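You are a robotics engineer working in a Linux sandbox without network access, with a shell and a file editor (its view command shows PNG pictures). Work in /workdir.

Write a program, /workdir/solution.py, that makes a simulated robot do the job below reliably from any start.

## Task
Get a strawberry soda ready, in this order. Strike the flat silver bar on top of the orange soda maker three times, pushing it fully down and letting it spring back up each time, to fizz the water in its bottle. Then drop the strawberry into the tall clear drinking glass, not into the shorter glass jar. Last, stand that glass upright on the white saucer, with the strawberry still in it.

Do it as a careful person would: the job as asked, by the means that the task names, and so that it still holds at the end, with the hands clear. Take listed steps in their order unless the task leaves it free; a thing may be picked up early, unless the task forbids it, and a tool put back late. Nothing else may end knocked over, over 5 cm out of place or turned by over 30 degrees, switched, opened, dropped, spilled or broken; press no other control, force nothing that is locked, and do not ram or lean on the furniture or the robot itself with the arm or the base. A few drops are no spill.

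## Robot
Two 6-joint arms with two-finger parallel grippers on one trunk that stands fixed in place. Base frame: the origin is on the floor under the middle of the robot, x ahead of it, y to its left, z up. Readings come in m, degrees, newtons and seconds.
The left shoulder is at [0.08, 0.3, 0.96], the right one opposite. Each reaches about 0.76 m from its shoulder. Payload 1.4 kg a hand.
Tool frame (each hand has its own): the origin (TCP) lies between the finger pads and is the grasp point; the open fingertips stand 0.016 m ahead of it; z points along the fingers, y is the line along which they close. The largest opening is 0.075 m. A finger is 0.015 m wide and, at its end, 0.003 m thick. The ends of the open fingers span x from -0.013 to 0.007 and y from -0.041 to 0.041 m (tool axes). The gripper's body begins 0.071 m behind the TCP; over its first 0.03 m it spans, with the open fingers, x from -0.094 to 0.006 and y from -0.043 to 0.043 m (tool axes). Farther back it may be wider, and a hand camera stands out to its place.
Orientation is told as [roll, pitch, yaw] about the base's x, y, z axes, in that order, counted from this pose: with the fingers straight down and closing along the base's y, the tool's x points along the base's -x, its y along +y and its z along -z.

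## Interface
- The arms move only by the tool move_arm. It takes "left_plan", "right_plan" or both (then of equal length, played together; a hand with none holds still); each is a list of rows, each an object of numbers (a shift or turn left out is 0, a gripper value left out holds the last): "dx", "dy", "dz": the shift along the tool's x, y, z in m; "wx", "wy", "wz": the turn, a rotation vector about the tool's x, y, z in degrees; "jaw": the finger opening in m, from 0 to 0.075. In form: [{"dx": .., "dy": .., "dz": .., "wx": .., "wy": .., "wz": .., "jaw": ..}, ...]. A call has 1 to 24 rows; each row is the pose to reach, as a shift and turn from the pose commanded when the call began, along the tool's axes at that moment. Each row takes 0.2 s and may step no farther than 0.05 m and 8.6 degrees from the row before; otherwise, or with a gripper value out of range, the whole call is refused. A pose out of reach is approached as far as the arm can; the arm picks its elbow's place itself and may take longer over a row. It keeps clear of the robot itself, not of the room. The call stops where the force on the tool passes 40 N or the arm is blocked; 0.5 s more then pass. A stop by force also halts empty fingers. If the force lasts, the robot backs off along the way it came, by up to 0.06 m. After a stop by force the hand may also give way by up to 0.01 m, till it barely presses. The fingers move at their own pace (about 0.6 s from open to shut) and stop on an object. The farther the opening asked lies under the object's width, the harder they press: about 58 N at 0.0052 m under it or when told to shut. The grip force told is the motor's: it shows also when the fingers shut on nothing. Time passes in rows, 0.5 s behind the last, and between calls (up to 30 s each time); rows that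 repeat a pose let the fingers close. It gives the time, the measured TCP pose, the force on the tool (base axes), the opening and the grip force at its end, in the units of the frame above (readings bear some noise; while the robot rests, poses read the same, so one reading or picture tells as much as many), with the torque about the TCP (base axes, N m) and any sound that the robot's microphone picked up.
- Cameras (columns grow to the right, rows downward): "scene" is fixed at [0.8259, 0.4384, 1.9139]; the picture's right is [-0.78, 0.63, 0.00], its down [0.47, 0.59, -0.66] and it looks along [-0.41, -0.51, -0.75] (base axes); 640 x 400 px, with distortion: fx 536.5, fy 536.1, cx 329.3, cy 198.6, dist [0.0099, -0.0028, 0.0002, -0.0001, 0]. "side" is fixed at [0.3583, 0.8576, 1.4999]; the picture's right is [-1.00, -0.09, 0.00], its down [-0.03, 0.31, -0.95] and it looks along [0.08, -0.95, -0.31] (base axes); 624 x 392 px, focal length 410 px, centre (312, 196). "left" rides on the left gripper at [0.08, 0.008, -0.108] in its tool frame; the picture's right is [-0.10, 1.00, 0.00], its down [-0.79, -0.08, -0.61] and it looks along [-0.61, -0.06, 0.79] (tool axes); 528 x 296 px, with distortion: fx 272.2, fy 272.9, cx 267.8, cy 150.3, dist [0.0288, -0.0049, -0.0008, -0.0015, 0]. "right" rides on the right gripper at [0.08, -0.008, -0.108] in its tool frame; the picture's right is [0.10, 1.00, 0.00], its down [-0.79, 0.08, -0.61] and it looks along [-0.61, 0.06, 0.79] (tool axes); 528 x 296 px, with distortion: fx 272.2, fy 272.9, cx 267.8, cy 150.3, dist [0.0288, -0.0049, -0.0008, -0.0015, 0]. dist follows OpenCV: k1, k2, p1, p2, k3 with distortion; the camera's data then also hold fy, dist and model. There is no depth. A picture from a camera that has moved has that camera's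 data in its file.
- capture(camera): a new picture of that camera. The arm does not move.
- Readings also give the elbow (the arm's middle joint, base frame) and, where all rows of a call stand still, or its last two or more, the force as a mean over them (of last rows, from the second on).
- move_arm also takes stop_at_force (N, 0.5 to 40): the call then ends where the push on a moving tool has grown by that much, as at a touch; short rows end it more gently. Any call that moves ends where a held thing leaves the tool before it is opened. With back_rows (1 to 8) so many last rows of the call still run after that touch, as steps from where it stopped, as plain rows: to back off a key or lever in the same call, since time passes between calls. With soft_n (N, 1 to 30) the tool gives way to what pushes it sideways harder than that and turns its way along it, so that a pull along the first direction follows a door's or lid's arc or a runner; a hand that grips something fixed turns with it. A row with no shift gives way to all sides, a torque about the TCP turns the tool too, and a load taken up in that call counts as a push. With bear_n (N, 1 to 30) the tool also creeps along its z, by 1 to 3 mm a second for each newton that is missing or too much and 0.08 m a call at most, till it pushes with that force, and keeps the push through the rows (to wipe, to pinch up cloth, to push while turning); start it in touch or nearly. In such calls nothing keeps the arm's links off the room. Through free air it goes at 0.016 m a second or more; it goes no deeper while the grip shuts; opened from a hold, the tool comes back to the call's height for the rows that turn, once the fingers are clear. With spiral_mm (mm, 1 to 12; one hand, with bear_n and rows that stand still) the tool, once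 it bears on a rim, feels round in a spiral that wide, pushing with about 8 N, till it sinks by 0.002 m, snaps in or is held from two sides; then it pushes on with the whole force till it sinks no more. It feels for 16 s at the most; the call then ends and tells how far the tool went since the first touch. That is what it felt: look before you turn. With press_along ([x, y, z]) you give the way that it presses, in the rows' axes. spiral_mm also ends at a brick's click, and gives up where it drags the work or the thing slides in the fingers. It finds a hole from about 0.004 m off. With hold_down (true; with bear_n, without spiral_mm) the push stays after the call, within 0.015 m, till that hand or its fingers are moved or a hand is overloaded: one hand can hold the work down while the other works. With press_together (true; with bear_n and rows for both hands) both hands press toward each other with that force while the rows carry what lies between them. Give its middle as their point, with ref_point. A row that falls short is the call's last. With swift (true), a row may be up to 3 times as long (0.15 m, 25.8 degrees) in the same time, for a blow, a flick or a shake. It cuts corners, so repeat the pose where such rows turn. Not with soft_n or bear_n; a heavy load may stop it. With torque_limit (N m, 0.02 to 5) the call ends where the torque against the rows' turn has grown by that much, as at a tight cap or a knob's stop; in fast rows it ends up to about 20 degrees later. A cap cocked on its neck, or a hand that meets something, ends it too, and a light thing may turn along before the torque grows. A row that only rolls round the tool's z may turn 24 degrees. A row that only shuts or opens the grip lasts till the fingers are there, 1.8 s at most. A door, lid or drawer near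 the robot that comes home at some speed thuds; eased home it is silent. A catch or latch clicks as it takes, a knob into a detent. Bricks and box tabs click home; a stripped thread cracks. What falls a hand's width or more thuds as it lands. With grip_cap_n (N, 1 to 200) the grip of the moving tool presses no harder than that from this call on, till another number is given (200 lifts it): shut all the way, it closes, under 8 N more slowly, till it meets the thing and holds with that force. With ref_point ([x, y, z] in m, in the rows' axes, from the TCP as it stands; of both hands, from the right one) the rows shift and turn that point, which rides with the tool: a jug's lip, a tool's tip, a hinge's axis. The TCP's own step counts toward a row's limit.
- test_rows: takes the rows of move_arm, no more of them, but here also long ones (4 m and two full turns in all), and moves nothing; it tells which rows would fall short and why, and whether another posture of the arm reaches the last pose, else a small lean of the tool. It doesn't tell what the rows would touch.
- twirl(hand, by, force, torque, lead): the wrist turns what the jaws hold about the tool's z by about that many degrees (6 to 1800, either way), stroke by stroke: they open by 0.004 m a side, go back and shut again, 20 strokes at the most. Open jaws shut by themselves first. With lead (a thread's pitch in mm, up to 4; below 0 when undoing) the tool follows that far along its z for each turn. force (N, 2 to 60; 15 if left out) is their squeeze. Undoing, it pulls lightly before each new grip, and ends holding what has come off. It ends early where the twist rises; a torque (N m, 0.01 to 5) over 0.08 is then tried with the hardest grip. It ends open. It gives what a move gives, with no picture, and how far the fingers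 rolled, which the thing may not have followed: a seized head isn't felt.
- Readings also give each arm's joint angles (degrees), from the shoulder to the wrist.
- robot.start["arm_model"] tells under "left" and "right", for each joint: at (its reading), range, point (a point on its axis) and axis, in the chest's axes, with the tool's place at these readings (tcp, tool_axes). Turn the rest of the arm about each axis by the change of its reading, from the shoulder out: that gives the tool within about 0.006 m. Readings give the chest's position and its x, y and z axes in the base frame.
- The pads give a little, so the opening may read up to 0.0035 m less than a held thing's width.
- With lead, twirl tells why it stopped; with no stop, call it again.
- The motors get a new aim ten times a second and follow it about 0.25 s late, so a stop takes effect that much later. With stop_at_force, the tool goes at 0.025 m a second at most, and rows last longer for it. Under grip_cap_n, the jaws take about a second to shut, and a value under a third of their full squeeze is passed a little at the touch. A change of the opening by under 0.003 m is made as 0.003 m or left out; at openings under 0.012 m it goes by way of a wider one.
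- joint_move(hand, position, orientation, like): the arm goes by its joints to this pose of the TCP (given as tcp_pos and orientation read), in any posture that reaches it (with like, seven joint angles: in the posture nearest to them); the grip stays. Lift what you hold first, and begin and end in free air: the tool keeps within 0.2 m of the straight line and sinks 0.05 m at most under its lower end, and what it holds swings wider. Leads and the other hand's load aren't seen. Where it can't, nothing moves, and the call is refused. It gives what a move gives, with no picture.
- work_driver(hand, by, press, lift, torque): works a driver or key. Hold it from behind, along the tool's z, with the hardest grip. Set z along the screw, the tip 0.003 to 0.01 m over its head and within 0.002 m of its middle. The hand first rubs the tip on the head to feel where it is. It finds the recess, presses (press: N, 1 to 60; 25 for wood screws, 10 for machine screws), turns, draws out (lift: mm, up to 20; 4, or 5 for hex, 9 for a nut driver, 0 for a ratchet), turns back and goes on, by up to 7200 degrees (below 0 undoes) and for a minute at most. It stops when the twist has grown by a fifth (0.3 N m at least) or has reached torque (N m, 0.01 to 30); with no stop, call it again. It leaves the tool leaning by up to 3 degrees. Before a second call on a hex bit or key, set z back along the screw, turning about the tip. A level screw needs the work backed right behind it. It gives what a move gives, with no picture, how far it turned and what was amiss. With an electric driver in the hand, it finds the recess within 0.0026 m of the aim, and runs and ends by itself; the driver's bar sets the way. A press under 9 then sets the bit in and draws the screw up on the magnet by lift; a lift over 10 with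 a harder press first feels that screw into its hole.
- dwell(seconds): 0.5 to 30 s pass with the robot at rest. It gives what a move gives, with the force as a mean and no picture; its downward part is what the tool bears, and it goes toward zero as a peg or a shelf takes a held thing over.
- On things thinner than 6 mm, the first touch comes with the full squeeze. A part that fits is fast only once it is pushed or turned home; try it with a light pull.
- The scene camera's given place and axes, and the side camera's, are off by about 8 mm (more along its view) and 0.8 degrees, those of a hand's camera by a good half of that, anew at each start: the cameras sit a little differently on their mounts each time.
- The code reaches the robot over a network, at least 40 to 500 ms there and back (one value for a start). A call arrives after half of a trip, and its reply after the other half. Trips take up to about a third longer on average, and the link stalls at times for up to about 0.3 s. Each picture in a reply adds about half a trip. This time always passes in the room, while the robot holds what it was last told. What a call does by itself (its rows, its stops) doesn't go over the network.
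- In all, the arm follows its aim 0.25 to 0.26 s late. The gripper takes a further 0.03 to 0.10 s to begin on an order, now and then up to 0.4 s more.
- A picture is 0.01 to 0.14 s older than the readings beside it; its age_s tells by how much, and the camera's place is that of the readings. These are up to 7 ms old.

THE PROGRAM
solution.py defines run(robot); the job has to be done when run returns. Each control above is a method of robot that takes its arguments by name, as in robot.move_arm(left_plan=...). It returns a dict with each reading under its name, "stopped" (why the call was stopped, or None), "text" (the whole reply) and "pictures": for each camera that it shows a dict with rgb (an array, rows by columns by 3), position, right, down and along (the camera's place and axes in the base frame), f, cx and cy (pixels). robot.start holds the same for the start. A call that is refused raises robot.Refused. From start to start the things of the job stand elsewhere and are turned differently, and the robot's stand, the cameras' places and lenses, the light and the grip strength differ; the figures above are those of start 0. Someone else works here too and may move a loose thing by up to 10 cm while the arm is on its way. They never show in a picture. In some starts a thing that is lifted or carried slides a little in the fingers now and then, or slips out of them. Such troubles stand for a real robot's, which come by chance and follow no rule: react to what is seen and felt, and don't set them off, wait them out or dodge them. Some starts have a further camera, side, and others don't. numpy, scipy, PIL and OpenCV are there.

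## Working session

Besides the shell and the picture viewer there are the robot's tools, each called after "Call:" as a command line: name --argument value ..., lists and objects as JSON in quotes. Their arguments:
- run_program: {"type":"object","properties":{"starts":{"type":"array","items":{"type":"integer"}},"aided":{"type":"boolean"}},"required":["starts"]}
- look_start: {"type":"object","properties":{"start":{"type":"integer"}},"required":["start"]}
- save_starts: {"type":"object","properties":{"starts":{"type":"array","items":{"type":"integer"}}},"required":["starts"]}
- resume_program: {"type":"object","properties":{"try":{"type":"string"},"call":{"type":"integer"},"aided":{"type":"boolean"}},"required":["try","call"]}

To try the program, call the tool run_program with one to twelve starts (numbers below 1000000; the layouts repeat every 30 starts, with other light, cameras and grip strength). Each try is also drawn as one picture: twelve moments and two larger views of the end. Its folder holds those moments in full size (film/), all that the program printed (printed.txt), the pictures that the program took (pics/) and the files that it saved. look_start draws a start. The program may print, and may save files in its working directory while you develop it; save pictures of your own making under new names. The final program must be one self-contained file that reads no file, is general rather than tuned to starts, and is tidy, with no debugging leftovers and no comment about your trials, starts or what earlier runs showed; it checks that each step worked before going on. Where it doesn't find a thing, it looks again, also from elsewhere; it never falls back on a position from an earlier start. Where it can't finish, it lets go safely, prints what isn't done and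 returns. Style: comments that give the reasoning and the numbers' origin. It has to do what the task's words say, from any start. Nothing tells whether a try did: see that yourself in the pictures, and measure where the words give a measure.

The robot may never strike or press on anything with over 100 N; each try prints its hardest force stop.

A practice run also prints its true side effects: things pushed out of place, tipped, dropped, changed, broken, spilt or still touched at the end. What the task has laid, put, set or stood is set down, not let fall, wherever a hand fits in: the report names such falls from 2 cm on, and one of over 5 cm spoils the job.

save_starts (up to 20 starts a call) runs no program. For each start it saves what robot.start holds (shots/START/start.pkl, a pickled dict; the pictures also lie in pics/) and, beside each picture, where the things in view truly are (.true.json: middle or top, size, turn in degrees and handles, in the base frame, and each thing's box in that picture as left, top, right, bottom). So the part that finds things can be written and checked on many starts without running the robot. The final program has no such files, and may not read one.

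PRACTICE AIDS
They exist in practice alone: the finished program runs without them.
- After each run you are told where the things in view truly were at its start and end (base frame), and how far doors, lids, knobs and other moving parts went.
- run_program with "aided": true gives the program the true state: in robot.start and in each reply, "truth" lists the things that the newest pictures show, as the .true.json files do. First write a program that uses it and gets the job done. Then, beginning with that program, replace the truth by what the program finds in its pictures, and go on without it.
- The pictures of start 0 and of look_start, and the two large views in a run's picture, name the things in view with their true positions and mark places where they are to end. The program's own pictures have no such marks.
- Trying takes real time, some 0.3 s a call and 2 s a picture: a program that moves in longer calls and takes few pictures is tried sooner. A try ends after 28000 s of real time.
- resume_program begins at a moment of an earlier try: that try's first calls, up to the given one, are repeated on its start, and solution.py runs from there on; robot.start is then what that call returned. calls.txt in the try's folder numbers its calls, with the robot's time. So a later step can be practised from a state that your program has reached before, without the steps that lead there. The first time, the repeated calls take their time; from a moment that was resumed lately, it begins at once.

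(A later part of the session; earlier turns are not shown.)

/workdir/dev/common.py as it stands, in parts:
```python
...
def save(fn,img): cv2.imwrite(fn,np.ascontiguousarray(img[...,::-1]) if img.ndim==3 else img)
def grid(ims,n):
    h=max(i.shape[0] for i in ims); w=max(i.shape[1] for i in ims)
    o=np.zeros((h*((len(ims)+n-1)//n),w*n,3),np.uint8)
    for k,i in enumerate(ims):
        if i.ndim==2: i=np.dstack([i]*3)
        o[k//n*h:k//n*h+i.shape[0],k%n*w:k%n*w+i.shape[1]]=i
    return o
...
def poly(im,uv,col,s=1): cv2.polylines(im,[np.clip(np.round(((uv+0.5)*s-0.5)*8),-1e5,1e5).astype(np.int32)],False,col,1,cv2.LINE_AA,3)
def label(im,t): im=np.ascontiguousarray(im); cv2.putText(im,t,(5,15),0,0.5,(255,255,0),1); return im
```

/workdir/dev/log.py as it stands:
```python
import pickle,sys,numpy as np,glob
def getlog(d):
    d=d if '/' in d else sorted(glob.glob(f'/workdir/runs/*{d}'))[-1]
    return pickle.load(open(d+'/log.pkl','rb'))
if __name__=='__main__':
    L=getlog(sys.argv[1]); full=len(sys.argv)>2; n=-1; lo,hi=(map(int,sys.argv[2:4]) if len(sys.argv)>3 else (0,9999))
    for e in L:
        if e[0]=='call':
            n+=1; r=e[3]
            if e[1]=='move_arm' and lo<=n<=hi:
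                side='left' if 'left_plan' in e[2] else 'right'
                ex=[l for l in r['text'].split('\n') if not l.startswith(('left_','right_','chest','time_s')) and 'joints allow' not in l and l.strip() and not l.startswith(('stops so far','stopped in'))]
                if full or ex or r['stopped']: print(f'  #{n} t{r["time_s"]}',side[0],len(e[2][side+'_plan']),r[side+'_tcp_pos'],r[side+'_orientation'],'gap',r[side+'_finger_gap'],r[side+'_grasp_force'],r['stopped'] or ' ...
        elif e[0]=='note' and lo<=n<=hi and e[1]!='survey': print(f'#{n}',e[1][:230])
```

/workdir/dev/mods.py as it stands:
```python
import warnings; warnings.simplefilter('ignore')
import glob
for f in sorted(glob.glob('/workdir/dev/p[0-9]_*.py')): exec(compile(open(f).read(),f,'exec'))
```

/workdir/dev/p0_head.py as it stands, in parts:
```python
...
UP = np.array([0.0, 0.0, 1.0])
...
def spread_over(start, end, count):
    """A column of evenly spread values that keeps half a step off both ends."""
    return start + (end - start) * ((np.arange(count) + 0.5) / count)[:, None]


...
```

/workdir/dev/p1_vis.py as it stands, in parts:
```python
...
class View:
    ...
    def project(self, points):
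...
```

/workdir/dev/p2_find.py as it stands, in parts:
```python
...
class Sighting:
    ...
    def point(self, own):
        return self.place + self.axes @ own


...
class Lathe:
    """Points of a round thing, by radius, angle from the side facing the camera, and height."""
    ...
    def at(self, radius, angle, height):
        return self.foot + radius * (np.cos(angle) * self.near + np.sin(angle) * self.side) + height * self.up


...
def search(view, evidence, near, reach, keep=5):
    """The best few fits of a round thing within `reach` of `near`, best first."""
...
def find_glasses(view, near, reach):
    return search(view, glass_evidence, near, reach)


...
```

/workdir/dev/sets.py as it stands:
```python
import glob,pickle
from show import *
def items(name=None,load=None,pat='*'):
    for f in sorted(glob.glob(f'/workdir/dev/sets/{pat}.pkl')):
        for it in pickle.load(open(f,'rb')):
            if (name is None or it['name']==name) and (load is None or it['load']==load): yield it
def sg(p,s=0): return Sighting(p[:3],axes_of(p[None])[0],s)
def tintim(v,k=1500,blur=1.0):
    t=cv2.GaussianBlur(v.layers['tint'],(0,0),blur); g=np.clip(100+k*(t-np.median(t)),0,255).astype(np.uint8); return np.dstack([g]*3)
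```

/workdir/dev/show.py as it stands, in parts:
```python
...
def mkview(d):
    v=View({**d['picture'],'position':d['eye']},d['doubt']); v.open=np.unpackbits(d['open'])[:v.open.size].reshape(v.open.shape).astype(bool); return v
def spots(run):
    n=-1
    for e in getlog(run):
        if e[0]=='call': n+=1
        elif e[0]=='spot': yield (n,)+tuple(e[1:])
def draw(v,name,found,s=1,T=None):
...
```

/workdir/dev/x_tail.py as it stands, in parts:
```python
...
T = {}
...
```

```bash
cd /workdir/dev && export OMP_NUM_THREADS=1 OPENBLAS_NUM_THREADS=1; python3 log.py 014_start28 100 188 | cut -c1-210 | grep -v "^  #1[3-4][0-9] " 
```

```text
  #100 t154.4 r 7 [0.2595, -0.4443, 1.1197] [-2.5, -22.9, -33.6] gap 0.0746 0.1  
  #101 t157.5 l 12 [0.4317, 0.1516, 1.0557] [0.3, -20.3, -21.4] gap 0.075 0.0  
#102 saucer [[[0.5240, 0.1170, 0.8940], 0.9100, 1.0000]] true [0.522, 0.126, 0.902]
  #103 t160.1 l 7 [0.453, 0.1417, 1.0531] [0.2, -54.2, -21.8] gap 0.075 0.1  
  #104 t161.4 l 3 [0.4518, 0.1403, 0.9764] [-0.1, -55.4, -21.9] gap 0.075 0.2  
#105 saucer [[[0.5250, 0.1210, 0.8960], 0.7200, 0.9800], [[0.5250, 0.1200, 0.8960], 0.7000, 0.9600]] true [0.522, 0.126, 0.902]
  #106 t163.3 l 3 [0.4502, 0.1385, 1.0479] [0.0, -54.8, -22.4] gap 0.075 0.0  
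  #107 t165.8 l 9 [0.3178, -0.0807, 1.058] [0.2, -30.4, -55.7] gap 0.075 0.1  
#108 glass [[[0.3830, -0.2230, 0.9060], 0.5800, 1.0000], [[0.3830, -0.2230, 0.9060], 0.5800, 1.0000]] true [0.388, -0.206, 0.945]
  #109 t168.3 l 5 [0.3475, -0.1691, 1.0525] [0.1, -54.5, -58.4] gap 0.075 0.0  
  #110 t169.6 l 3 [0.3461, -0.1694, 0.9799] [0.0, -55.5, -58.4] gap 0.075 0.0  
#111 glass [[[0.3870, -0.2190, 0.9060], 0.7100, 1.0000], [[0.3850, -0.2160, 0.9210], 0.4500, 0.9400]] true [0.388, -0.206, 0.945]
  #112 t171.3 l 1 [0.3516, -0.172, 0.9648] [0.2, -54.9, -58.8] gap 0.075 0.0  
  #113 t172.2 l 1 [0.3561, -0.1711, 0.9667] [0.1, -55.2, -58.6] gap 0.075 0.0  
  #114 t173.1 l 1 [0.3568, -0.1736, 0.9694] [0.1, -55.5, -58.6] gap 0.075 0.1  
  #115 t174.0 l 1 [0.3575, -0.1731, 0.9696] [0.1, -55.5, -58.6] gap 0.075 0.0  
  #116 t174.9 l 1 [0.3554, -0.1713, 0.9643] [0.1, -55.0, -58.6] gap 0.075 0.0  
  #117 t175.8 l 1 [0.3551, -0.1712, 0.9642] [0.1, -54.9, -58.6] gap 0.075 0.1  
#118 glass [[[0.3880, -0.2160, 0.9070], 0.6000, 1.0000], [[0.3880, -0.2160, 0.9070], 0.6000, 1.0000]] true [0.388, -0.206, 0.945]
  #119 t177.4 l 1 [0.3622, -0.1805, 0.9769] [0.1, -55.9, -58.6] gap 0.075 0.0  
  #120 t178.3 l 1 [0.3631, -0.1815, 0.9703] [0.1, -55.3, -58.6] gap 0.075 0.1  
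#121 glass [[[0.3890, -0.2140, 0.9070], 0.6200, 1.0000], [[0.4420, -0.3600, 0.8630], 0.3900, 0.9000]] true [0.388, -0.206, 0.945]
  #122 t180.3 l 2 [0.3847, -0.2123, 0.967] [0.1, -55.7, -58.6] gap 0.075 0.0  
  #123 t181.8 l 1 [0.3852, -0.2125, 0.9669] [0.3, -55.7, -58.9] gap 0.064 27.2  
#123 glass gap 0.0640
#124 watch 0.0000 [0.0476, 0.0, 0.037] 0.0640
  #125 t183.9 l 3 [0.3825, -0.2079, 0.9972] [0.0, -52.9, -58.8] gap 0.0653 24.7  
  #126 t184.8 l 1 [0.3847, -0.2113, 1.0065] [0.0, -54.2, -58.5] gap 0.0653 24.1  
#127 watch -0.0198 [0.0637, 0.0, 0.0486] 0.0653
  #128 t186.4 l 3 [0.3851, -0.1639, 1.0255] [0.1, -54.9, -55.1] gap 0.0653 24.9  
#129 watch -0.0011 [0.0645, -0.0, 0.0492] 0.0653
#131 watch -0.0007 [0.0651, -0.0, 0.0496] 0.0653
#133 watch 0.0009 [0.0644, -0.0, 0.0491] 0.0653
#135 watch -0.0010 [0.0652, 0.0, 0.0497] 0.0653
#137 watch 0.0007 [0.0647, -0.0, 0.0493] 0.0653
#139 watch 0.0003 [0.0644, -0.0, 0.0492] 0.0653
#142 watch 0.0001 [0.0643, -0.0, 0.0491] 0.0653
#144 watch 0.0005 [0.0639, 0.0, 0.0488] 0.0649
#146 watch -0.0006 [0.0644, -0.0, 0.0491] 0.0649
  #150 t203.9 l 1 [0.5232, 0.1209, 0.9942] [0.1, -56.7, -21.6] gap 0.0649 22.3  
#150 lower 0.0125 [0.0071, 0.0014, 0.005] [-21.5164, 56.7001] 0.0649
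  #151 t204.8 l 1 [0.5253, 0.1208, 0.9937] [0.1, -57.6, -21.5] gap 0.0649 22.3  
#151 lower 0.0120 [0.0022, 0.0031, -0.0015] [-21.4156, 57.6001] 0.0649
  #152 t205.7 l 1 [0.5249, 0.1204, 0.9932] [0.2, -57.4, -21.7] gap 0.0649 21.7  
#152 lower 0.0115 [-0.0023, 0.0051, -0.008] [-21.5315, 57.4002] 0.0649
  #153 t206.6 l 1 [0.525, 0.1211, 0.993] [0.2, -57.4, -22.1] gap 0.0649 22.4  
#153 lower 0.0113 [-0.0069, 0.0065, -0.0148] [-21.9315, 57.4002] 0.0649
#154 saucer [[[0.5290, 0.1260, 0.8940], 0.2300, 0.3500], [[0.5510, 0.0680, 0.9020], 0.2300, 0.5400]] true [0.522, 0.126, 0.902]
  #155 t208.2 l 1 [0.5195, 0.123, 0.9868] [0.0, -55.5, -21.9] gap 0.0748 0.0  
  #156 t210.1 l 6 [0.4533, 0.1488, 0.9777] [-0.3, -53.5, -21.6] gap 0.0748 0.1  
  #157 t211.4 l 3 [0.453, 0.1459, 1.0486] [0.1, -52.7, -22.1] gap 0.0748 0.0  
  #158 t213.3 l 6 [0.4361, 0.1527, 1.0561] [0.0, -20.4, -21.5] gap 0.0748 0.1  
#159 glass [[[0.5450, 0.1030, 0.8890], 0.5100, 1.0000], [[0.4780, 0.1050, 0.8860], 0.1600, 0.9200]] true [0.533, 0.119, 0.954]
#159 in glass? 0.0022 0.7900
#159 saucer [[[0.5240, 0.1180, 0.8930], 0.8600, 1.0000]] true [0.522, 0.126, 0.902]
#159 on saucer? 0.0251
  #160 t215.3 l 1 [0.4344, 0.1513, 1.0539] [0.1, -19.9, -21.6] gap 0.0748 0.0  
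#161 saucer [[[0.5240, 0.1170, 0.8940], 0.8700, 1.0000]] true [0.522, 0.126, 0.902]
  #162 t217.9 l 7 [0.4545, 0.1413, 1.0537] [0.3, -54.5, -22.1] gap 0.0748 0.1  
  #163 t219.2 l 3 [0.4547, 0.142, 0.9785] [0.1, -55.5, -21.9] gap 0.0748 0.1  
#164 saucer [[[0.5240, 0.1220, 0.8960], 0.6200, 0.8800], [[0.5250, 0.1210, 0.8950], 0.6200, 0.9000]] true [0.522, 0.126, 0.902]
  #165 t221.1 l 3 [0.4556, 0.1398, 1.05] [0.0, -54.8, -22.0] gap 0.0748 0.0  
  #166 t222.9 l 6 [0.4381, 0.1438, 1.0564] [-0.1, -25.6, -22.5] gap 0.0748 0.1  
#167 glass [[[0.5460, 0.1030, 0.8910], 0.4900, 1.0000], [[0.6280, 0.0830, 0.8690], 0.2200, 0.9100]] true [0.533, 0.119, 0.954]
  #168 t225.7 l 6 [0.4859, 0.1247, 1.052] [0.2, -54.3, -22.3] gap 0.0748 0.1  
  #169 t227.2 l 4 [0.4855, 0.1243, 0.962] [0.2, -55.4, -22.5] gap 0.0748 0.0  
#170 glass [[[0.5260, 0.1190, 0.9050], 0.2400, 0.7500], [[0.5730, 0.1900, 0.8920], 0.2300, 0.6200]] true [0.533, 0.119, 0.954]
#170 SETBACK the glass isn't where it was
  #171 t228.9 l 1 [0.4854, 0.1243, 0.9618] [0.2, -55.4, -22.5] gap 0.0748 0.0  
  #172 t230.0 l 2 [0.4649, 0.1329, 0.9763] [0.0, -55.5, -22.4] gap 0.0748 0.0  
  #173 t231.4 l 3 [0.4657, 0.1309, 1.0471] [0.0, -54.5, -22.6] gap 0.0748 0.0  
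  #174 t233.3 l 6 [0.4384, 0.1431, 1.0554] [-0.1, -25.5, -22.6] gap 0.0748 0.1  
#175 glass [[[0.5470, 0.1040, 0.8900], 0.5000, 1.0000], [[0.5330, 0.0910, 0.8550], 0.1000, 0.9500]] true [0.533, 0.119, 0.954]
#175 in glass? 0.0036 0.7893
#175 saucer [[[0.5260, 0.1190, 0.8940], 0.7400, 0.8800], [[0.5260, 0.1190, 0.8950], 0.7400, 0.8800]] true [0.522, 0.126, 0.902]
#175 on saucer? 0.0253
  #176 t235.3 l 1 [0.4332, 0.1498, 1.0554] [0.1, -20.6, -22.1] gap 0.0748 0.1  
#177 saucer [[[0.5260, 0.1190, 0.8940], 0.8600, 1.0000], [[0.5250, 0.1200, 0.8940], 0.8600, 1.0000]] true [0.522, 0.126, 0.902]
  #178 t237.9 l 7 [0.4558, 0.1424, 1.053] [0.2, -54.4, -21.6] gap 0.0748 0.0  
  #179 t239.2 l 3 [0.4539, 0.1423, 0.977] [0.1, -55.5, -21.6] gap 0.0748 0.1  
#180 saucer [[[0.5240, 0.1220, 0.8960], 0.6400, 0.9000], [[0.5990, 0.0690, 0.8840], 0.4500, 0.9000]] true [0.522, 0.126, 0.902]
  #181 t241.1 l 3 [0.454, 0.1412, 1.0502] [0.1, -55.1, -21.8] gap 0.0748 0.0  
  #182 t243.0 l 6 [0.4389, 0.1442, 1.0573] [0.2, -25.6, -22.3] gap 0.0748 0.0  
#183 glass [[[0.5460, 0.1030, 0.8910], 0.4900, 1.0000], [[0.6350, 0.0840, 0.8680], 0.2100, 0.9400]] true [0.533, 0.119, 0.954]
  #184 t245.7 l 6 [0.4847, 0.1249, 1.0515] [0.3, -54.5, -22.4] gap 0.0748 0.1  
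  #185 t247.2 l 4 [0.4839, 0.1254, 0.9626] [0.3, -55.6, -22.3] gap 0.0748 0.0  
#186 glass [[[0.5270, 0.1170, 0.9050], 0.2200, 0.8000], [[0.5750, 0.1900, 0.8920], 0.2300, 0.6200]] true [0.533, 0.119, 0.954]
#186 SETBACK the glass isn't where it was
  #187 t248.9 l 1 [0.4838, 0.1253, 0.9624] [0.3, -55.5, -22.3] gap 0.0748 0.0  
  #188 t250.1 l 2 [0.4645, 0.133, 0.9754] [0.3, -55.5, -22.3] gap 0.0748 0.1  
```

```bash
cd /workdir/dev && export OMP_NUM_THREADS=1 OPENBLAS_NUM_THREADS=1; cat > tl.py <<'E'
import sys
from log import *
L=getlog(sys.argv[1]); lo,hi=map(int,sys.argv[2:4]); n=-1
for e in L:
    if e[0]=='call':
        n+=1
        if lo<=n<=hi:
            r=e[3]; T={t['name']:t for t in r.get('truth',[])}
            side='left' if 'left_plan' in e[2] or e[2].get('camera')=='left' else 'right'
            print(n,e[1][:4],r.get(side+'_tcp_pos'),r.get(side+'_orientation'),r.get(side+'_finger_gap'),*[(k[:7],T[k]['centre'],T[k].get('tilt')) for k in sys.argv[4:] if k in T])
E
python3 tl.py 014_start28 121 160 'water glass' | cut -c1-150; python3 show.py 014_start28 124 127 146 154 159 170
```

```text
121 capt None None None ('water g', [0.388, -0.206, 0.945], 0)
122 move [0.3847, -0.2123, 0.967] [0.1, -55.7, -58.6] 0.075 ('water g', [0.388, -0.206, 0.945], 0)
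123 move [0.3852, -0.2125, 0.9669] [0.3, -55.7, -58.9] 0.064 ('water g', [0.387, -0.206, 0.945], 0)
124 capt None None None ('water g', [0.387, -0.206, 0.945], 0)
125 move [0.3825, -0.2079, 0.9972] [0.0, -52.9, -58.8] 0.0653 ('water g', [0.389, -0.211, 0.95], 8)
126 move [0.3847, -0.2113, 1.0065] [0.0, -54.2, -58.5] 0.0653 ('water g', [0.392, -0.215, 0.959], 9)
127 capt None None None ('water g', [0.392, -0.215, 0.959], 9)
128 move [0.3851, -0.1639, 1.0255] [0.1, -54.9, -55.1] 0.0653 ('water g', [0.393, -0.168, 0.978], 10)
129 capt None None None ('water g', [0.393, -0.168, 0.978], 10)
130 move [0.3838, -0.1075, 1.0321] [0.3, -55.8, -50.7] 0.0653 ('water g', [0.392, -0.112, 0.986], 11)
131 capt None None None ('water g', [0.392, -0.112, 0.985], 11)
132 move [0.3862, -0.0549, 1.0308] [0.2, -56.0, -46.2] 0.0653 ('water g', [0.395, -0.059, 0.986], 11)
133 capt None None None ('water g', [0.395, -0.059, 0.986], 11)
134 move [0.3847, -0.0013, 1.0284] [-0.5, -55.7, -41.4] 0.0653 ('water g', [0.394, -0.005, 0.985], 11)
135 capt None None None ('water g', [0.394, -0.004, 0.983], 11)
136 move [0.3848, 0.0489, 1.0306] [-0.6, -56.3, -37.4] 0.0653 ('water g', [0.395, 0.045, 0.987], 12)
137 capt None None None ('water g', [0.395, 0.045, 0.987], 12)
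138 move [0.384, 0.1023, 1.0253] [-0.2, -56.0, -33.8] 0.0653 ('water g', [0.394, 0.098, 0.983], 11)
139 capt None None None ('water g', [0.394, 0.098, 0.983], 11)
140 move [0.408, 0.126, 1.017] [0.1, -54.7, -30.3] 0.0653 ('water g', [0.418, 0.123, 0.975], 10)
141 move [0.4166, 0.1228, 1.0235] [0.1, -55.9, -29.9] 0.0653 ('water g', [0.427, 0.119, 0.982], 11)
142 capt None None None ('water g', [0.427, 0.119, 0.982], 11)
143 move [0.4682, 0.1199, 1.0248] [0.3, -56.1, -26.3] 0.0649 ('water g', [0.475, 0.117, 0.985], 11)
144 capt None None None ('water g', [0.475, 0.117, 0.985], 11)
145 move [0.5216, 0.1215, 1.0221] [0.3, -56.2, -21.8] 0.0649 ('water g', [0.53, 0.12, 0.982], 11)
146 capt None None None ('water g', [0.53, 0.12, 0.982], 11)
147 move [0.5227, 0.1224, 1.0178] [-0.1, -56.2, -21.5] 0.0649 ('water g', [0.53, 0.12, 0.978], 11)
148 move [0.52, 0.1226, 1.0113] [-0.2, -55.5, -21.2] 0.0649 ('water g', [0.528, 0.121, 0.972], 10)
149 move [0.5194, 0.1238, 0.9954] [0.1, -55.4, -21.4] 0.0649 ('water g', [0.526, 0.122, 0.956], 10)
150 move [0.5232, 0.1209, 0.9942] [0.1, -56.7, -21.6] 0.0649 ('water g', [0.531, 0.12, 0.955], 11)
151 move [0.5253, 0.1208, 0.9937] [0.1, -57.6, -21.5] 0.0649 ('water g', [0.532, 0.119, 0.954], 10)
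152 move [0.5249, 0.1204, 0.9932] [0.2, -57.4, -21.7] 0.0649 ('water g', [0.532, 0.119, 0.954], 10)
153 move [0.525, 0.1211, 0.993] [0.2, -57.4, -22.1] 0.0649 ('water g', [0.532, 0.119, 0.954], 10)
154 capt None None None ('water g', [0.532, 0.119, 0.954], 10)
155 move [0.5195, 0.123, 0.9868] [0.0, -55.5, -21.9] 0.0748 ('water g', [0.533, 0.119, 0.954], 9)
156 move [0.4533, 0.1488, 0.9777] [-0.3, -53.5, -21.6] 0.0748 ('water g', [0.533, 0.119, 0.954], 9)
157 move [0.453, 0.1459, 1.0486] [0.1, -52.7, -22.1] 0.0748 ('water g', [0.533, 0.119, 0.954], 9)
158 move [0.4361, 0.1527, 1.0561] [0.0, -20.4, -21.5] 0.0748 ('water g', [0.533, 0.119, 0.954], 9)
159 capt None None None ('water g', [0.533, 0.119, 0.954], 9)
160 move [0.4344, 0.1513, 1.0539] [0.1, -19.9, -21.6] 0.0748 ('water g', [0.533, 0.119, 0.954], 9)
```

View /workdir/dev/o.png

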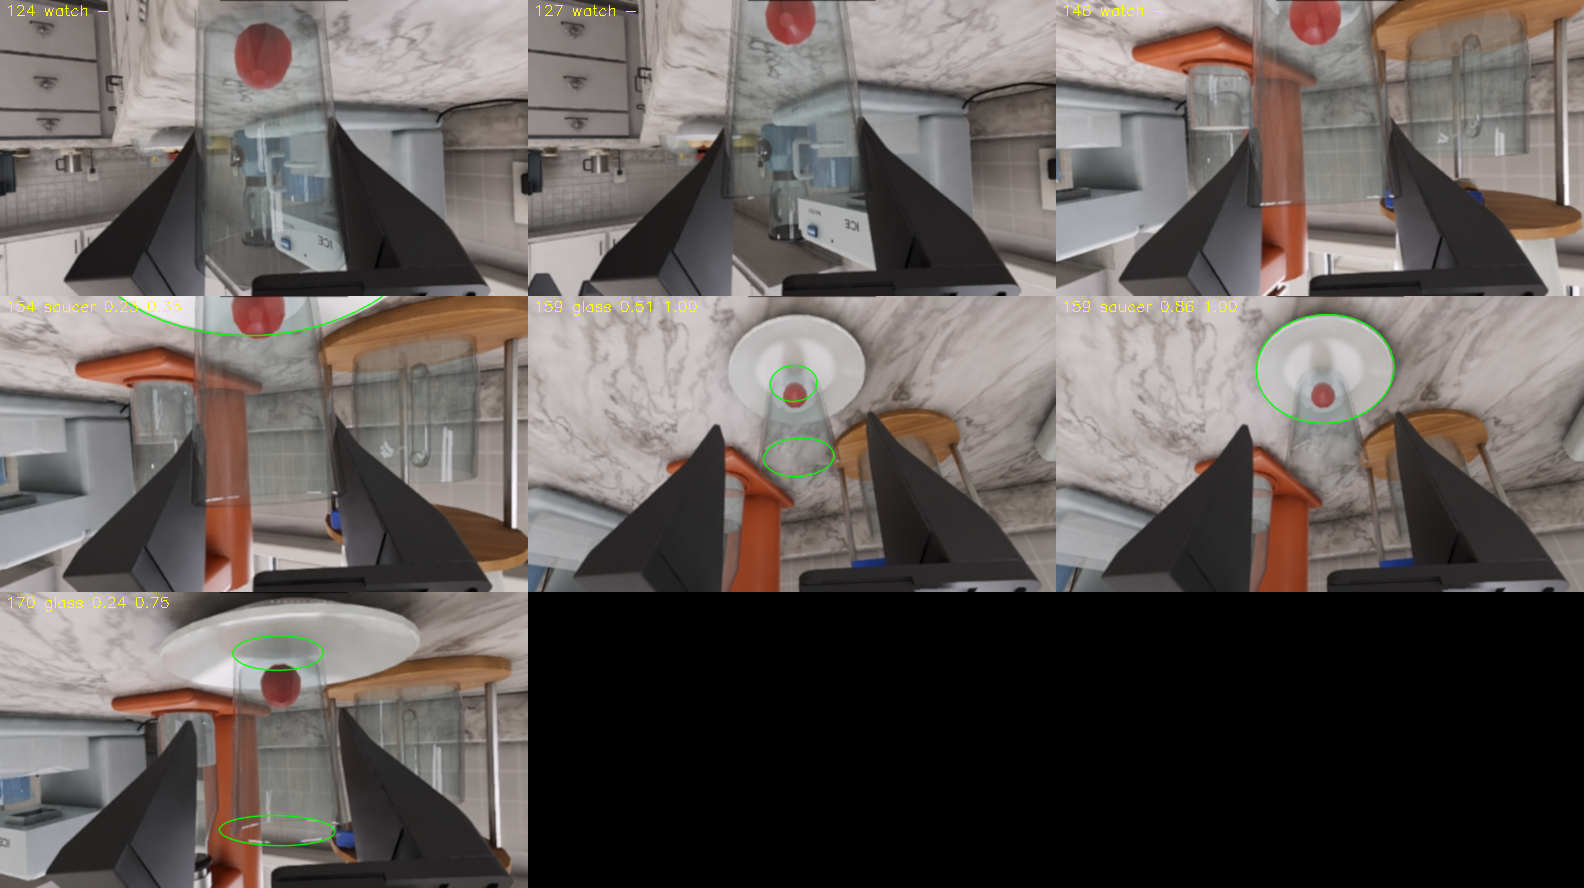

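```bash
cd /workdir/dev && export OMP_NUM_THREADS=1 OPENBLAS_NUM_THREADS=1; cat > t42.py <<'E'
import glob,os,re
from log import *
for d in sorted(glob.glob('/workdir/runs/01[0-4]*')):
    if not os.path.exists(d+'/log.pkl'): continue
    L=getlog(d); out=[]; held=False; z0=None
    for e in L:
        if e[0]=='note' and e[1].startswith('glass gap'): held=True; z0=None; out.append('|'+e[1][-6:])
        if e[0]=='call' and e[1]=='move_arm' and held:
            r=e[3]; side='left' if 'left_plan' in e[2] else 'right'
            g=[t for t in r.get('truth',[]) if t['name']=='water glass']
            if r[side+'_finger_gap']>0.073: held=False; out.append('-> %s'%(g[0]['tilt'] if g else '?')); continue
            if g:
                dz=r[side+'_tcp_pos'][2]-g[0]['centre'][2]
                out.append('%d'%g[0]['tilt']); 
                if z0 is None or abs(dz-z0)>0.008: out[-1]+='(%d)'%(dz*1000); z0=dz
    if out: print(d.split('/')[-1],' '.join(out))
E
python3 t42.py
```

```text
010_start5 |0.0675 4(-5) 1 1 1 0 1 1 1 1 0 1 1 1 -> 0
010_start7 |0.0638 5(10) 2 1 1 1 1 1 1 1 1 1 1 1 1 1 1 1 1 1 -> 0
011_start10 |0.0670 5(17) 2 2 2 2 2 2 2 2 2 2 2 2 2 2 3 3 3 -> 0
011_start11 |0.0647 4(13) 2 1 1 1 0 2 2 0 0 0 1 0 1 1 1 0 -> 0 |0.0666 5(5) 1 2 1(13) 2 1 1 1 1 -> 0 |0.0619 16(-6) 14 12 10 14 12 12 12 12 12 13 12 11 11 11 -> 11
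011_start12 |0.0669 5(8) 2 4 4 2 2 2 2 2 3 2 2 2 3 3 3 -> 7 |0.0627 2(10) 1(33) 13(51) 12 12 11 11 11 11 11 11 11 11 11 10 10 10 10 9 9 -> 4
011_start14 |0.0678 3(0) 1 0 1 1 1 1 1 1 1 1 1 -> 0
011_start18 |0.0628 5(-6) 2 2 2 3 2 1 1 1 1 1 1 1 1 1 1 -> 0
011_start9 |0.0674 3(19) 1 1 1 1 2 2 0 1 0 0 0 1 1 1 0 1 2 2 2 -> 6
012_start20 |0.0627 4(15) 2 1 0 5 4 3 1 1 1 1 1 2 2 2 2 -> 0
012_start21 |0.0653 3(21) 2 1 3 1 3 2 2 1 1 1 1 2 2 2 2 -> 0
012_start22 |0.0669 3(27) 1 1 7 6 4 2 3 3 1 0 1 0 1 1 1 -> 0 |0.0668 4(21) 1 1(47) 6(39) 4 1 4 2(47) 1 1 1 1 1 1 -> 0 |0.0666 3(26) 1 7 6 5 5(18) 3 1 2 2 2 1 1 2 1 -> 0
012_start23 |0.0679 4(17) 2 0 4 2 1 2 1 1 0 2 1 1 1 0 1 2 2 1 -> 0
012_start25 |0.0650 4(-8) 1 0 3 3 3 1 1 0 0 0 0 0 0 0 -> 0
012_start26 |0.0650 5(17) 4 4 4 2 3 3 3 3(26) 3 3 3 3 3 3 -> 0
012_start27 |0.0627 4(18) 2 0 2 1 3 2 1 1 1 2 1 1 1 1 1 -> 0
014_start19 |0.0633 3(17) 2 1 1 0 1 1 1 2 1 2 2 1 1 1 2 3 2 2 -> 0
014_start22 |0.0672 4(26) 2 0 1 0 0 1 2 2 3 3 2 2 2 2 2 2 2 2 -> 0
014_start24 |0.0653 4(-4) 1 1 0 0 0 0 1 1 0 0 1 1 2 1 2 2 2 2 -> 0
014_start25 |0.0655 3(-8) 1 2 1 1 1 1 0 0 2 2 1 1 1 1 1 1 1 -> 0
014_start26 |0.0641 4(16) 4 4 3 3 3 3 2 3 3 4 3 3 3 3 3 3 3 3 -> 0
014_start28 |0.0640 8(47) 9 10 11 11 11 12 11 10 11 11 11 11 10 10 11(39) 10 10 10 -> 9
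014_start29 |0.0650 4(15) 2 1 1 1 0 0 1 1 1 1 2 2 1 1 1 2 1 1 1 1 1 1 -> 0
```

```bash
cd /workdir/dev && export OMP_NUM_THREADS=1 OPENBLAS_NUM_THREADS=1; cat > t43.py <<'E'
from show import *
np.set_printoptions(precision=3,suppress=True)
ims=[]
for run,want in (('014_start28',(159,167,170,186)),):
  for n,name,d,found,T in spots(run):
    if name!='glass' or n not in want: continue
    for doubt in (0.055,0.1,0.15):
        v=mkview(d); v.doubt=doubt
        near=np.array(found[0]['place'])
        f=find_glasses(v,near,0.14)
        print(n,doubt,f[0].place,'waist',f[0].point(0.055*UP),'up',f[0].axes[:,2],'%.2f %.2f'%(f[0].score,f[0].share),T['water glass']['centre'])
        if n in(159,170): ims.append(label(draw(v,name,f),f'{n} {doubt}'))
save('o.png',grid(ims,3))
E
python3 t43.py
```

```text
159 0.055 [0.545 0.103 0.889] waist [0.543 0.105 0.944] up [-0.043  0.037  0.998] 0.49 1.00 [0.533, 0.119, 0.954]
159 0.1 [0.545 0.103 0.89 ] waist [0.542 0.105 0.945] up [-0.054  0.042  0.998] 0.49 1.00 [0.533, 0.119, 0.954]
159 0.15 [0.545 0.102 0.897] waist [0.54  0.106 0.952] up [-0.106  0.076  0.991] 0.51 0.99 [0.533, 0.119, 0.954]
167 0.055 [0.546 0.103 0.89 ] waist [0.544 0.105 0.945] up [-0.038  0.042  0.998] 0.49 1.00 [0.533, 0.119, 0.954]
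167 0.1 [0.546 0.103 0.892] waist [0.543 0.105 0.946] up [-0.052  0.049  0.997] 0.49 1.00 [0.533, 0.119, 0.954]
167 0.15 [0.546 0.103 0.892] waist [0.543 0.105 0.947] up [-0.054  0.05   0.997] 0.49 1.00 [0.533, 0.119, 0.954]
170 0.055 [0.524 0.119 0.905] waist [0.517 0.117 0.959] up [-0.126 -0.036  0.991] 0.29 0.75 [0.533, 0.119, 0.954]
170 0.1 [0.526 0.119 0.905] waist [0.517 0.118 0.96 ] up [-0.173 -0.02   0.985] 0.34 0.72 [0.533, 0.119, 0.954]
170 0.15 [0.527 0.118 0.906] waist [0.516 0.118 0.96 ] up [-0.189  0.003  0.982] 0.33 0.68 [0.533, 0.119, 0.954]
186 0.055 [0.526 0.117 0.905] waist [0.518 0.116 0.96 ] up [-0.139 -0.019  0.99 ] 0.26 0.79 [0.533, 0.119, 0.954]
186 0.1 [0.526 0.116 0.906] waist [0.516 0.117 0.96 ] up [-0.193  0.017  0.981] 0.32 0.77 [0.533, 0.119, 0.954]
186 0.15 [0.527 0.116 0.906] waist [0.515 0.118 0.96 ] up [-0.221  0.024  0.975] 0.34 0.76 [0.533, 0.119, 0.954]
```

```bash
cd /workdir/dev && export OMP_NUM_THREADS=1 OPENBLAS_NUM_THREADS=1; cat > t44.py <<'E'
from show import *
np.set_printoptions(precision=3,suppress=True)
ims=[]
def walls(im,v,f,s,c):
    p=np.r_[f.place,f.axes[:2,2]/f.axes[2,2]][None]; g=Lathe(v,p)
    lv=spread_over(0,0.11,12); rad=0.030+0.006*(lv-0.008)/0.102
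    gr=np.arccos(0.033/g.eye_distance)
    for h in(1,-1): poly(im,v.project(g.at(rad,h*gr,lv))[0],c,s)
    poly(im,v.project(g.at(0.032,spread_over(0,6.4,40),0.11))[0],c,s); poly(im,v.project(g.at(0.026,spread_over(0,6.4,40),0.008))[0],c,s)
for n,name,d,found,T in spots('014_start28'):
    if name!='glass' or n!=170: continue
    v=mkview(d); v.doubt=0.1
    f=find_glasses(v,np.array(found[0]['place']),0.14)[0]
    s=3; a=cv2.resize(v.rgb,None,fx=s,fy=s,interpolation=cv2.INTER_CUBIC); b=a.copy(); walls(b,v,f,s,(0,255,0))
    t=np.clip((np.nan_to_num(v.layers['tint'])+0.02)/0.14,0,1); t=cv2.resize((np.dstack([t]*3)*255).astype(np.uint8),None,fx=s,fy=s,interpolation=cv2.INTER_CUBIC)
    save('o.png',np.hstack([x[:,540:1140] for x in (a,b,t)]))
E
python3 t44.py
```

```text
(no output)
```

View /workdir/dev/o.png

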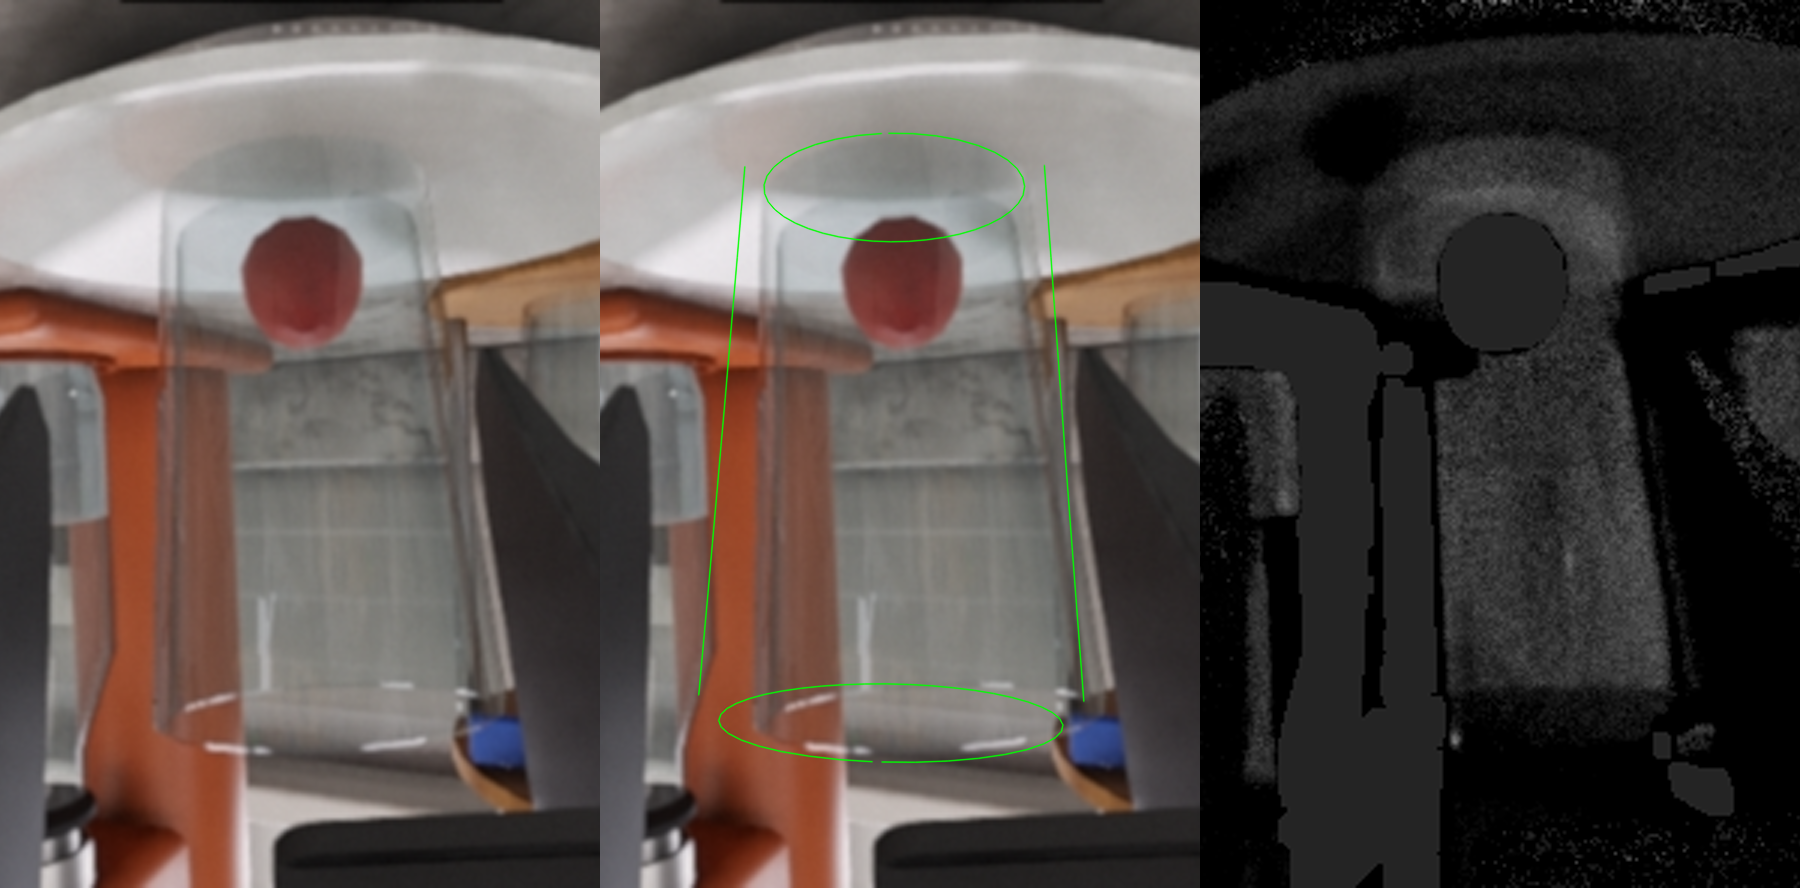

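```bash
cd /workdir/dev && export OMP_NUM_THREADS=1 OPENBLAS_NUM_THREADS=1; cat ev.py mkset.py; ls sets | wc -l; python3 log.py 014_start15 0 70 | grep -v "^  #" | cut -c1-260
```

```text
# evaluate the finder on the logged close looks
import sys,time,zlib
from sets import *
from multiprocessing import Pool
name=sys.argv[1]; pat=sys.argv[2] if len(sys.argv)>2 else '*'
OFF=eval(os.environ.get('OFF','0,0.012'))
for kv in os.environ.get('SET','').split():
    import mods; setattr(mods,kv.split('=')[0],eval(kv.split('=')[1]))
def one(it):
    if it['run']=='010_start4' and it['n']>150 or it['run']=='011_start12' and it['n']>245: return None
    v=mkview(it['d']); c=it['true']; g=np.random.default_rng(zlib.crc32((it['run']+str(it['n'])).encode()))
    px=v.project(c+[0,0,0.08 if name=='glass' else 0.02])
    if not(20<px[0]<508 and 10<px[1]<286): return None
    a=g.uniform(0,6.28); near=c+g.uniform(*OFF)*np.array([np.cos(a),np.sin(a),0]); near[2]=0.89
    t=time.process_time(); f=(find_glasses if name=='glass' else find_saucers)(v,near,0.14); t=time.process_time()-t
    good=[s for s in f if apart(s.place,c)<0.036]; bad=[s for s in f if apart(s.place,c)>=0.04]
    out=unit(flat(c-v.eye))
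    e=(good[0].place-c) if good else np.zeros(3)*np.nan
    return dict(run=it['run'],n=it['n'],load=it['load'],dist=np.linalg.norm(v.eye-c-[0,0,.055]),low=v.eye[2]<1.01,good=good[0].score if good else 0,share=good[0].share if good else 0,bad=bad[0].score if bad else 0,badshare=bad[0].share if bad else 0,top=bool(good) and f[0] is good[0],t=t,depth=(np.linalg.norm(good[0].place-v.eye)-np.linalg.norm(c-v.eye)) if good else np.nan,lat=e@np.cross(UP,out),dz=e[2],found=f,near=near,true=c)
if __name__=='__main__':
    its=[it for it in items(name,pat=pat)]
    with Pool(2) as p: R=[r for r in p.map(one,its,chunksize=4) if r]
    pickle.dump([{**r,'found':[vars(s) for s in r['found']]} for r in R],open('ev.pkl','wb'))
    for lab,sel in (('high empty',lambda r:not r['load'] and not r['low']),('low empty',lambda r:not r['load'] and r['low']),('berry far',lambda r:r['load']=='berry' and r['share']>0.75),('berry near',lambda r:r['load']=='berry' and r['share']<=0.75),('glass',lambda r:r['load']=='glass')):
        S=[r for r in R if sel(r)]
        if not S: continue
        q=lambda k,ps=(0,10,50):np.nanpercentile([r[k] for r in S],ps).round(2)
        print(f'{lab:11} n={len(S)} top={sum(r["top"] for r in S)} good',q('good'),'bad',q('bad',(50,90,100)),'depth mm',(np.nanmean([r['depth'] for r in S])*1e3).round(1),(np.nanstd([r['depth'] for r in S])*1e3).round(1),'max',(np.nanmax([abs(r['depth']) for r in S])*1e3).round(),'t',q('t',(50,)))
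    print('fails',[(r['run'][1:],r['n'],r['load'],round(float(r['good']),2),round(float(r['bad']),2)) for r in R if not r['top']][:25])
# collect the logged close looks at glass and saucer, with a reference fit near the truth
import sys,glob,os,pickle
from show import *
from multiprocessing import Pool
TN={'glass':'water glass','saucer':'saucer'}
def one(run):
    out=[]; n=-1; last={}
    for e in getlog(run):
        if e[0]=='call':
            n+=1
            if 'left_tcp_pos' in e[3]: last=e[3]
        elif e[0]=='spot' and e[1] in TN and TN[e[1]] in e[4]:
            _,name,d,found,T=e; v=mkview(d)
            c=np.array(T[TN[name]]['centre'])-[0,0,0.055 if name=='glass' else 0.012]
            side=min(('left','right'),key=lambda s:np.linalg.norm(np.array(last[s+'_tcp_pos'])-v.eye))
            gap=last[side+'_finger_gap']; load='berry' if 0.021<gap<0.03 else 'glass' if 0.058<gap<0.07 else ''
            ev=glass_evidence if name=='glass' else saucer_evidence
            def score(p,w): return np.nan_to_num(ev(v,p,w)).mean(1)-0.008*oddness(v,p)
            w=np.round(np.maximum(np.array([0.008,0.005,0.003,0.002])*v.pixels_per_metre(c),[3,2.5,2,1.5]),1)
            P=scatter(v,c,0.016,12000); s=score(P,w[1]); best=None
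            for k in np.argsort(-s)[[0,5,20,60]]:
                p=refine(score,[P[k]],[0.004]*3+[0.02]*2,w[1:]); sc=score(p,w[2])[0]
                if apart(p[0,:3],c)<0.025 and (best is None or sc>best[0]): best=sc,p[0],np.isfinite(ev(v,p,w[3])).mean()
            out.append(dict(run=os.path.basename(run),n=n,name=name,d=d,true=c,load=load,side=side,ref=best,found=found,T=T,tcp=np.array(last[side+'_tcp_pos']),ori=last[side+'_orientation'],gap=gap))
    return out
if __name__=='__main__':
    os.makedirs('sets',exist_ok=True)
    runs=[r for a in sys.argv[1:] for r in sorted(glob.glob(f'/workdir/runs/{a}_*'))]
    with Pool(2) as p:
        for r,o in zip(runs,p.imap(one,runs)): pickle.dump(o,open(f'sets/{os.path.basename(r)}.pkl','wb')); print(r,len(o))
23
#26 leads {soda maker: [[0.7176, 0.0314, 0.89]], strawberry: [[0.3579, 0.0721, 0.89]], glass: [[0.5093, -0.0265, 0.89], [0.6888, -0.4209, 0.89], [0.6746, 0.2559, 0.89]], saucer: [[0.4067, 0.2023, 0.89], [0.6922, -0.3862, 0.89], [0.736
#30 saucer [[[0.4250, 0.2030, 0.8880], 0.6100, 1.0000], [[0.4040, 0.2010, 0.9060], 0.2400, 1.0000]] true [0.431, 0.209, 0.902]
#32 strawberry [[[0.3620, 0.0700, 0.8900], 0.7900, 1.0000]] true [0.367, 0.075, 0.905]
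#36 glass [[[0.5600, -0.0040, 0.8660], 0.1500, 0.9000], [[0.4410, -0.0700, 0.9070], 0.1300, 0.8100]] true [0.509, -0.048, 0.945]
#38 glass [] true [0.509, -0.048, 0.945]
#42 glass [[[0.7290, 0.2460, 0.9500], 0.2600, 1.0000], [[0.7280, 0.2440, 0.9340], 0.2400, 0.9700]] true [0.509, -0.048, 0.945]
#60 leads {soda maker: [[0.7245, 0.0262, 0.89], [0.9194, 0.0476, 0.89]], glass: [[0.5133, -0.04, 0.89], [0.7352, 0.3119, 0.89], [0.5605, 0.5952, 0.89]]}
#62 glass [[[0.5720, 0.0020, 0.8520], 0.2000, 0.8900]] true [0.509, -0.048, 0.945]
#66 glass [[[0.7350, 0.2690, 0.9380], 0.2000, 1.0000], [[0.7320, 0.2690, 0.8970], 0.2000, 0.9900]] true [0.509, -0.048, 0.945]
#68 glass [[[0.6240, 0.6140, 0.8420], 0.2200, 1.0000]] true [0.509, -0.048, 0.945]
```

```bash
cd /workdir/dev && export OMP_NUM_THREADS=1 OPENBLAS_NUM_THREADS=1; cat sets.py; time python3 mkset.py 014; cat > t45.py <<'E'
from show import *
np.set_printoptions(precision=3,suppress=True)
ims=[]
def walls(im,v,f,s,c,H=0.11):
    p=np.r_[f.place,f.axes[:2,2]/f.axes[2,2]][None]; g=Lathe(v,p)
    poly(im,v.project(g.at(0.032,spread_over(0,6.4,40),H))[0],c,s); poly(im,v.project(g.at(0.026,spread_over(0,6.4,40),0.008))[0],c,s)
for n,name,d,found,T in spots('014_start15'):
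    if name!='glass' or n not in(36,62): continue
    v=mkview(d); near=np.array([0.509,-0.04,0.89])
    f=find_glasses(v,near,0.14)[0]; j=search(v,jar_evidence,f.place,0.04,keep=2)[0]
    print(n,f.place,f.score,f.share,j.place,j.score,j.share)
    s=4; a=cv2.resize(v.rgb,None,fx=s,fy=s,interpolation=cv2.INTER_CUBIC); b=a.copy(); walls(b,v,f,s,(0,255,0)); walls(b,v,j,s,(0,0,255),0.085)
    t=np.clip((np.nan_to_num(v.layers['tint'])+0.02)/0.14,0,1); t=cv2.resize((np.dstack([t]*3)*255).astype(np.uint8),None,fx=s,fy=s,interpolation=cv2.INTER_CUBIC)
    ims.append(np.hstack([x[100:800,800:1400] for x in (a,b,t)]))
save('o.png',ims[0])
E
python3 t45.py
```

```text
import glob,pickle
from show import *
def items(name=None,load=None,pat='*'):
    for f in sorted(glob.glob(f'/workdir/dev/sets/{pat}.pkl')):
        for it in pickle.load(open(f,'rb')):
            if (name is None or it['name']==name) and (load is None or it['load']==load): yield it
def sg(p,s=0): return Sighting(p[:3],axes_of(p[None])[0],s)
def tintim(v,k=1500,blur=1.0):
    t=cv2.GaussianBlur(v.layers['tint'],(0,0),blur); g=np.clip(100+k*(t-np.median(t)),0,255).astype(np.uint8); return np.dstack([g]*3)
/workdir/runs/014_start15 7
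/workdir/runs/014_start19 16
/workdir/runs/014_start22 16
/workdir/runs/014_start24 16
/workdir/runs/014_start25 16
/workdir/runs/014_start26 16
/workdir/runs/014_start28 70
/workdir/runs/014_start29 21
36 [ 0.51  -0.043  0.86 ] 0.4390179831922596 0.8425925925925926 [ 0.512 -0.043  0.872] 0.5748001273345935 0.9166666666666666
62 [ 0.512 -0.043  0.855] 0.4403840018510032 0.8518518518518519 [ 0.512 -0.044  0.873] 0.5844313682247599 0.9074074074074074
real	0m48.246s
user	1m17.534s
sys	0m2.742s
```

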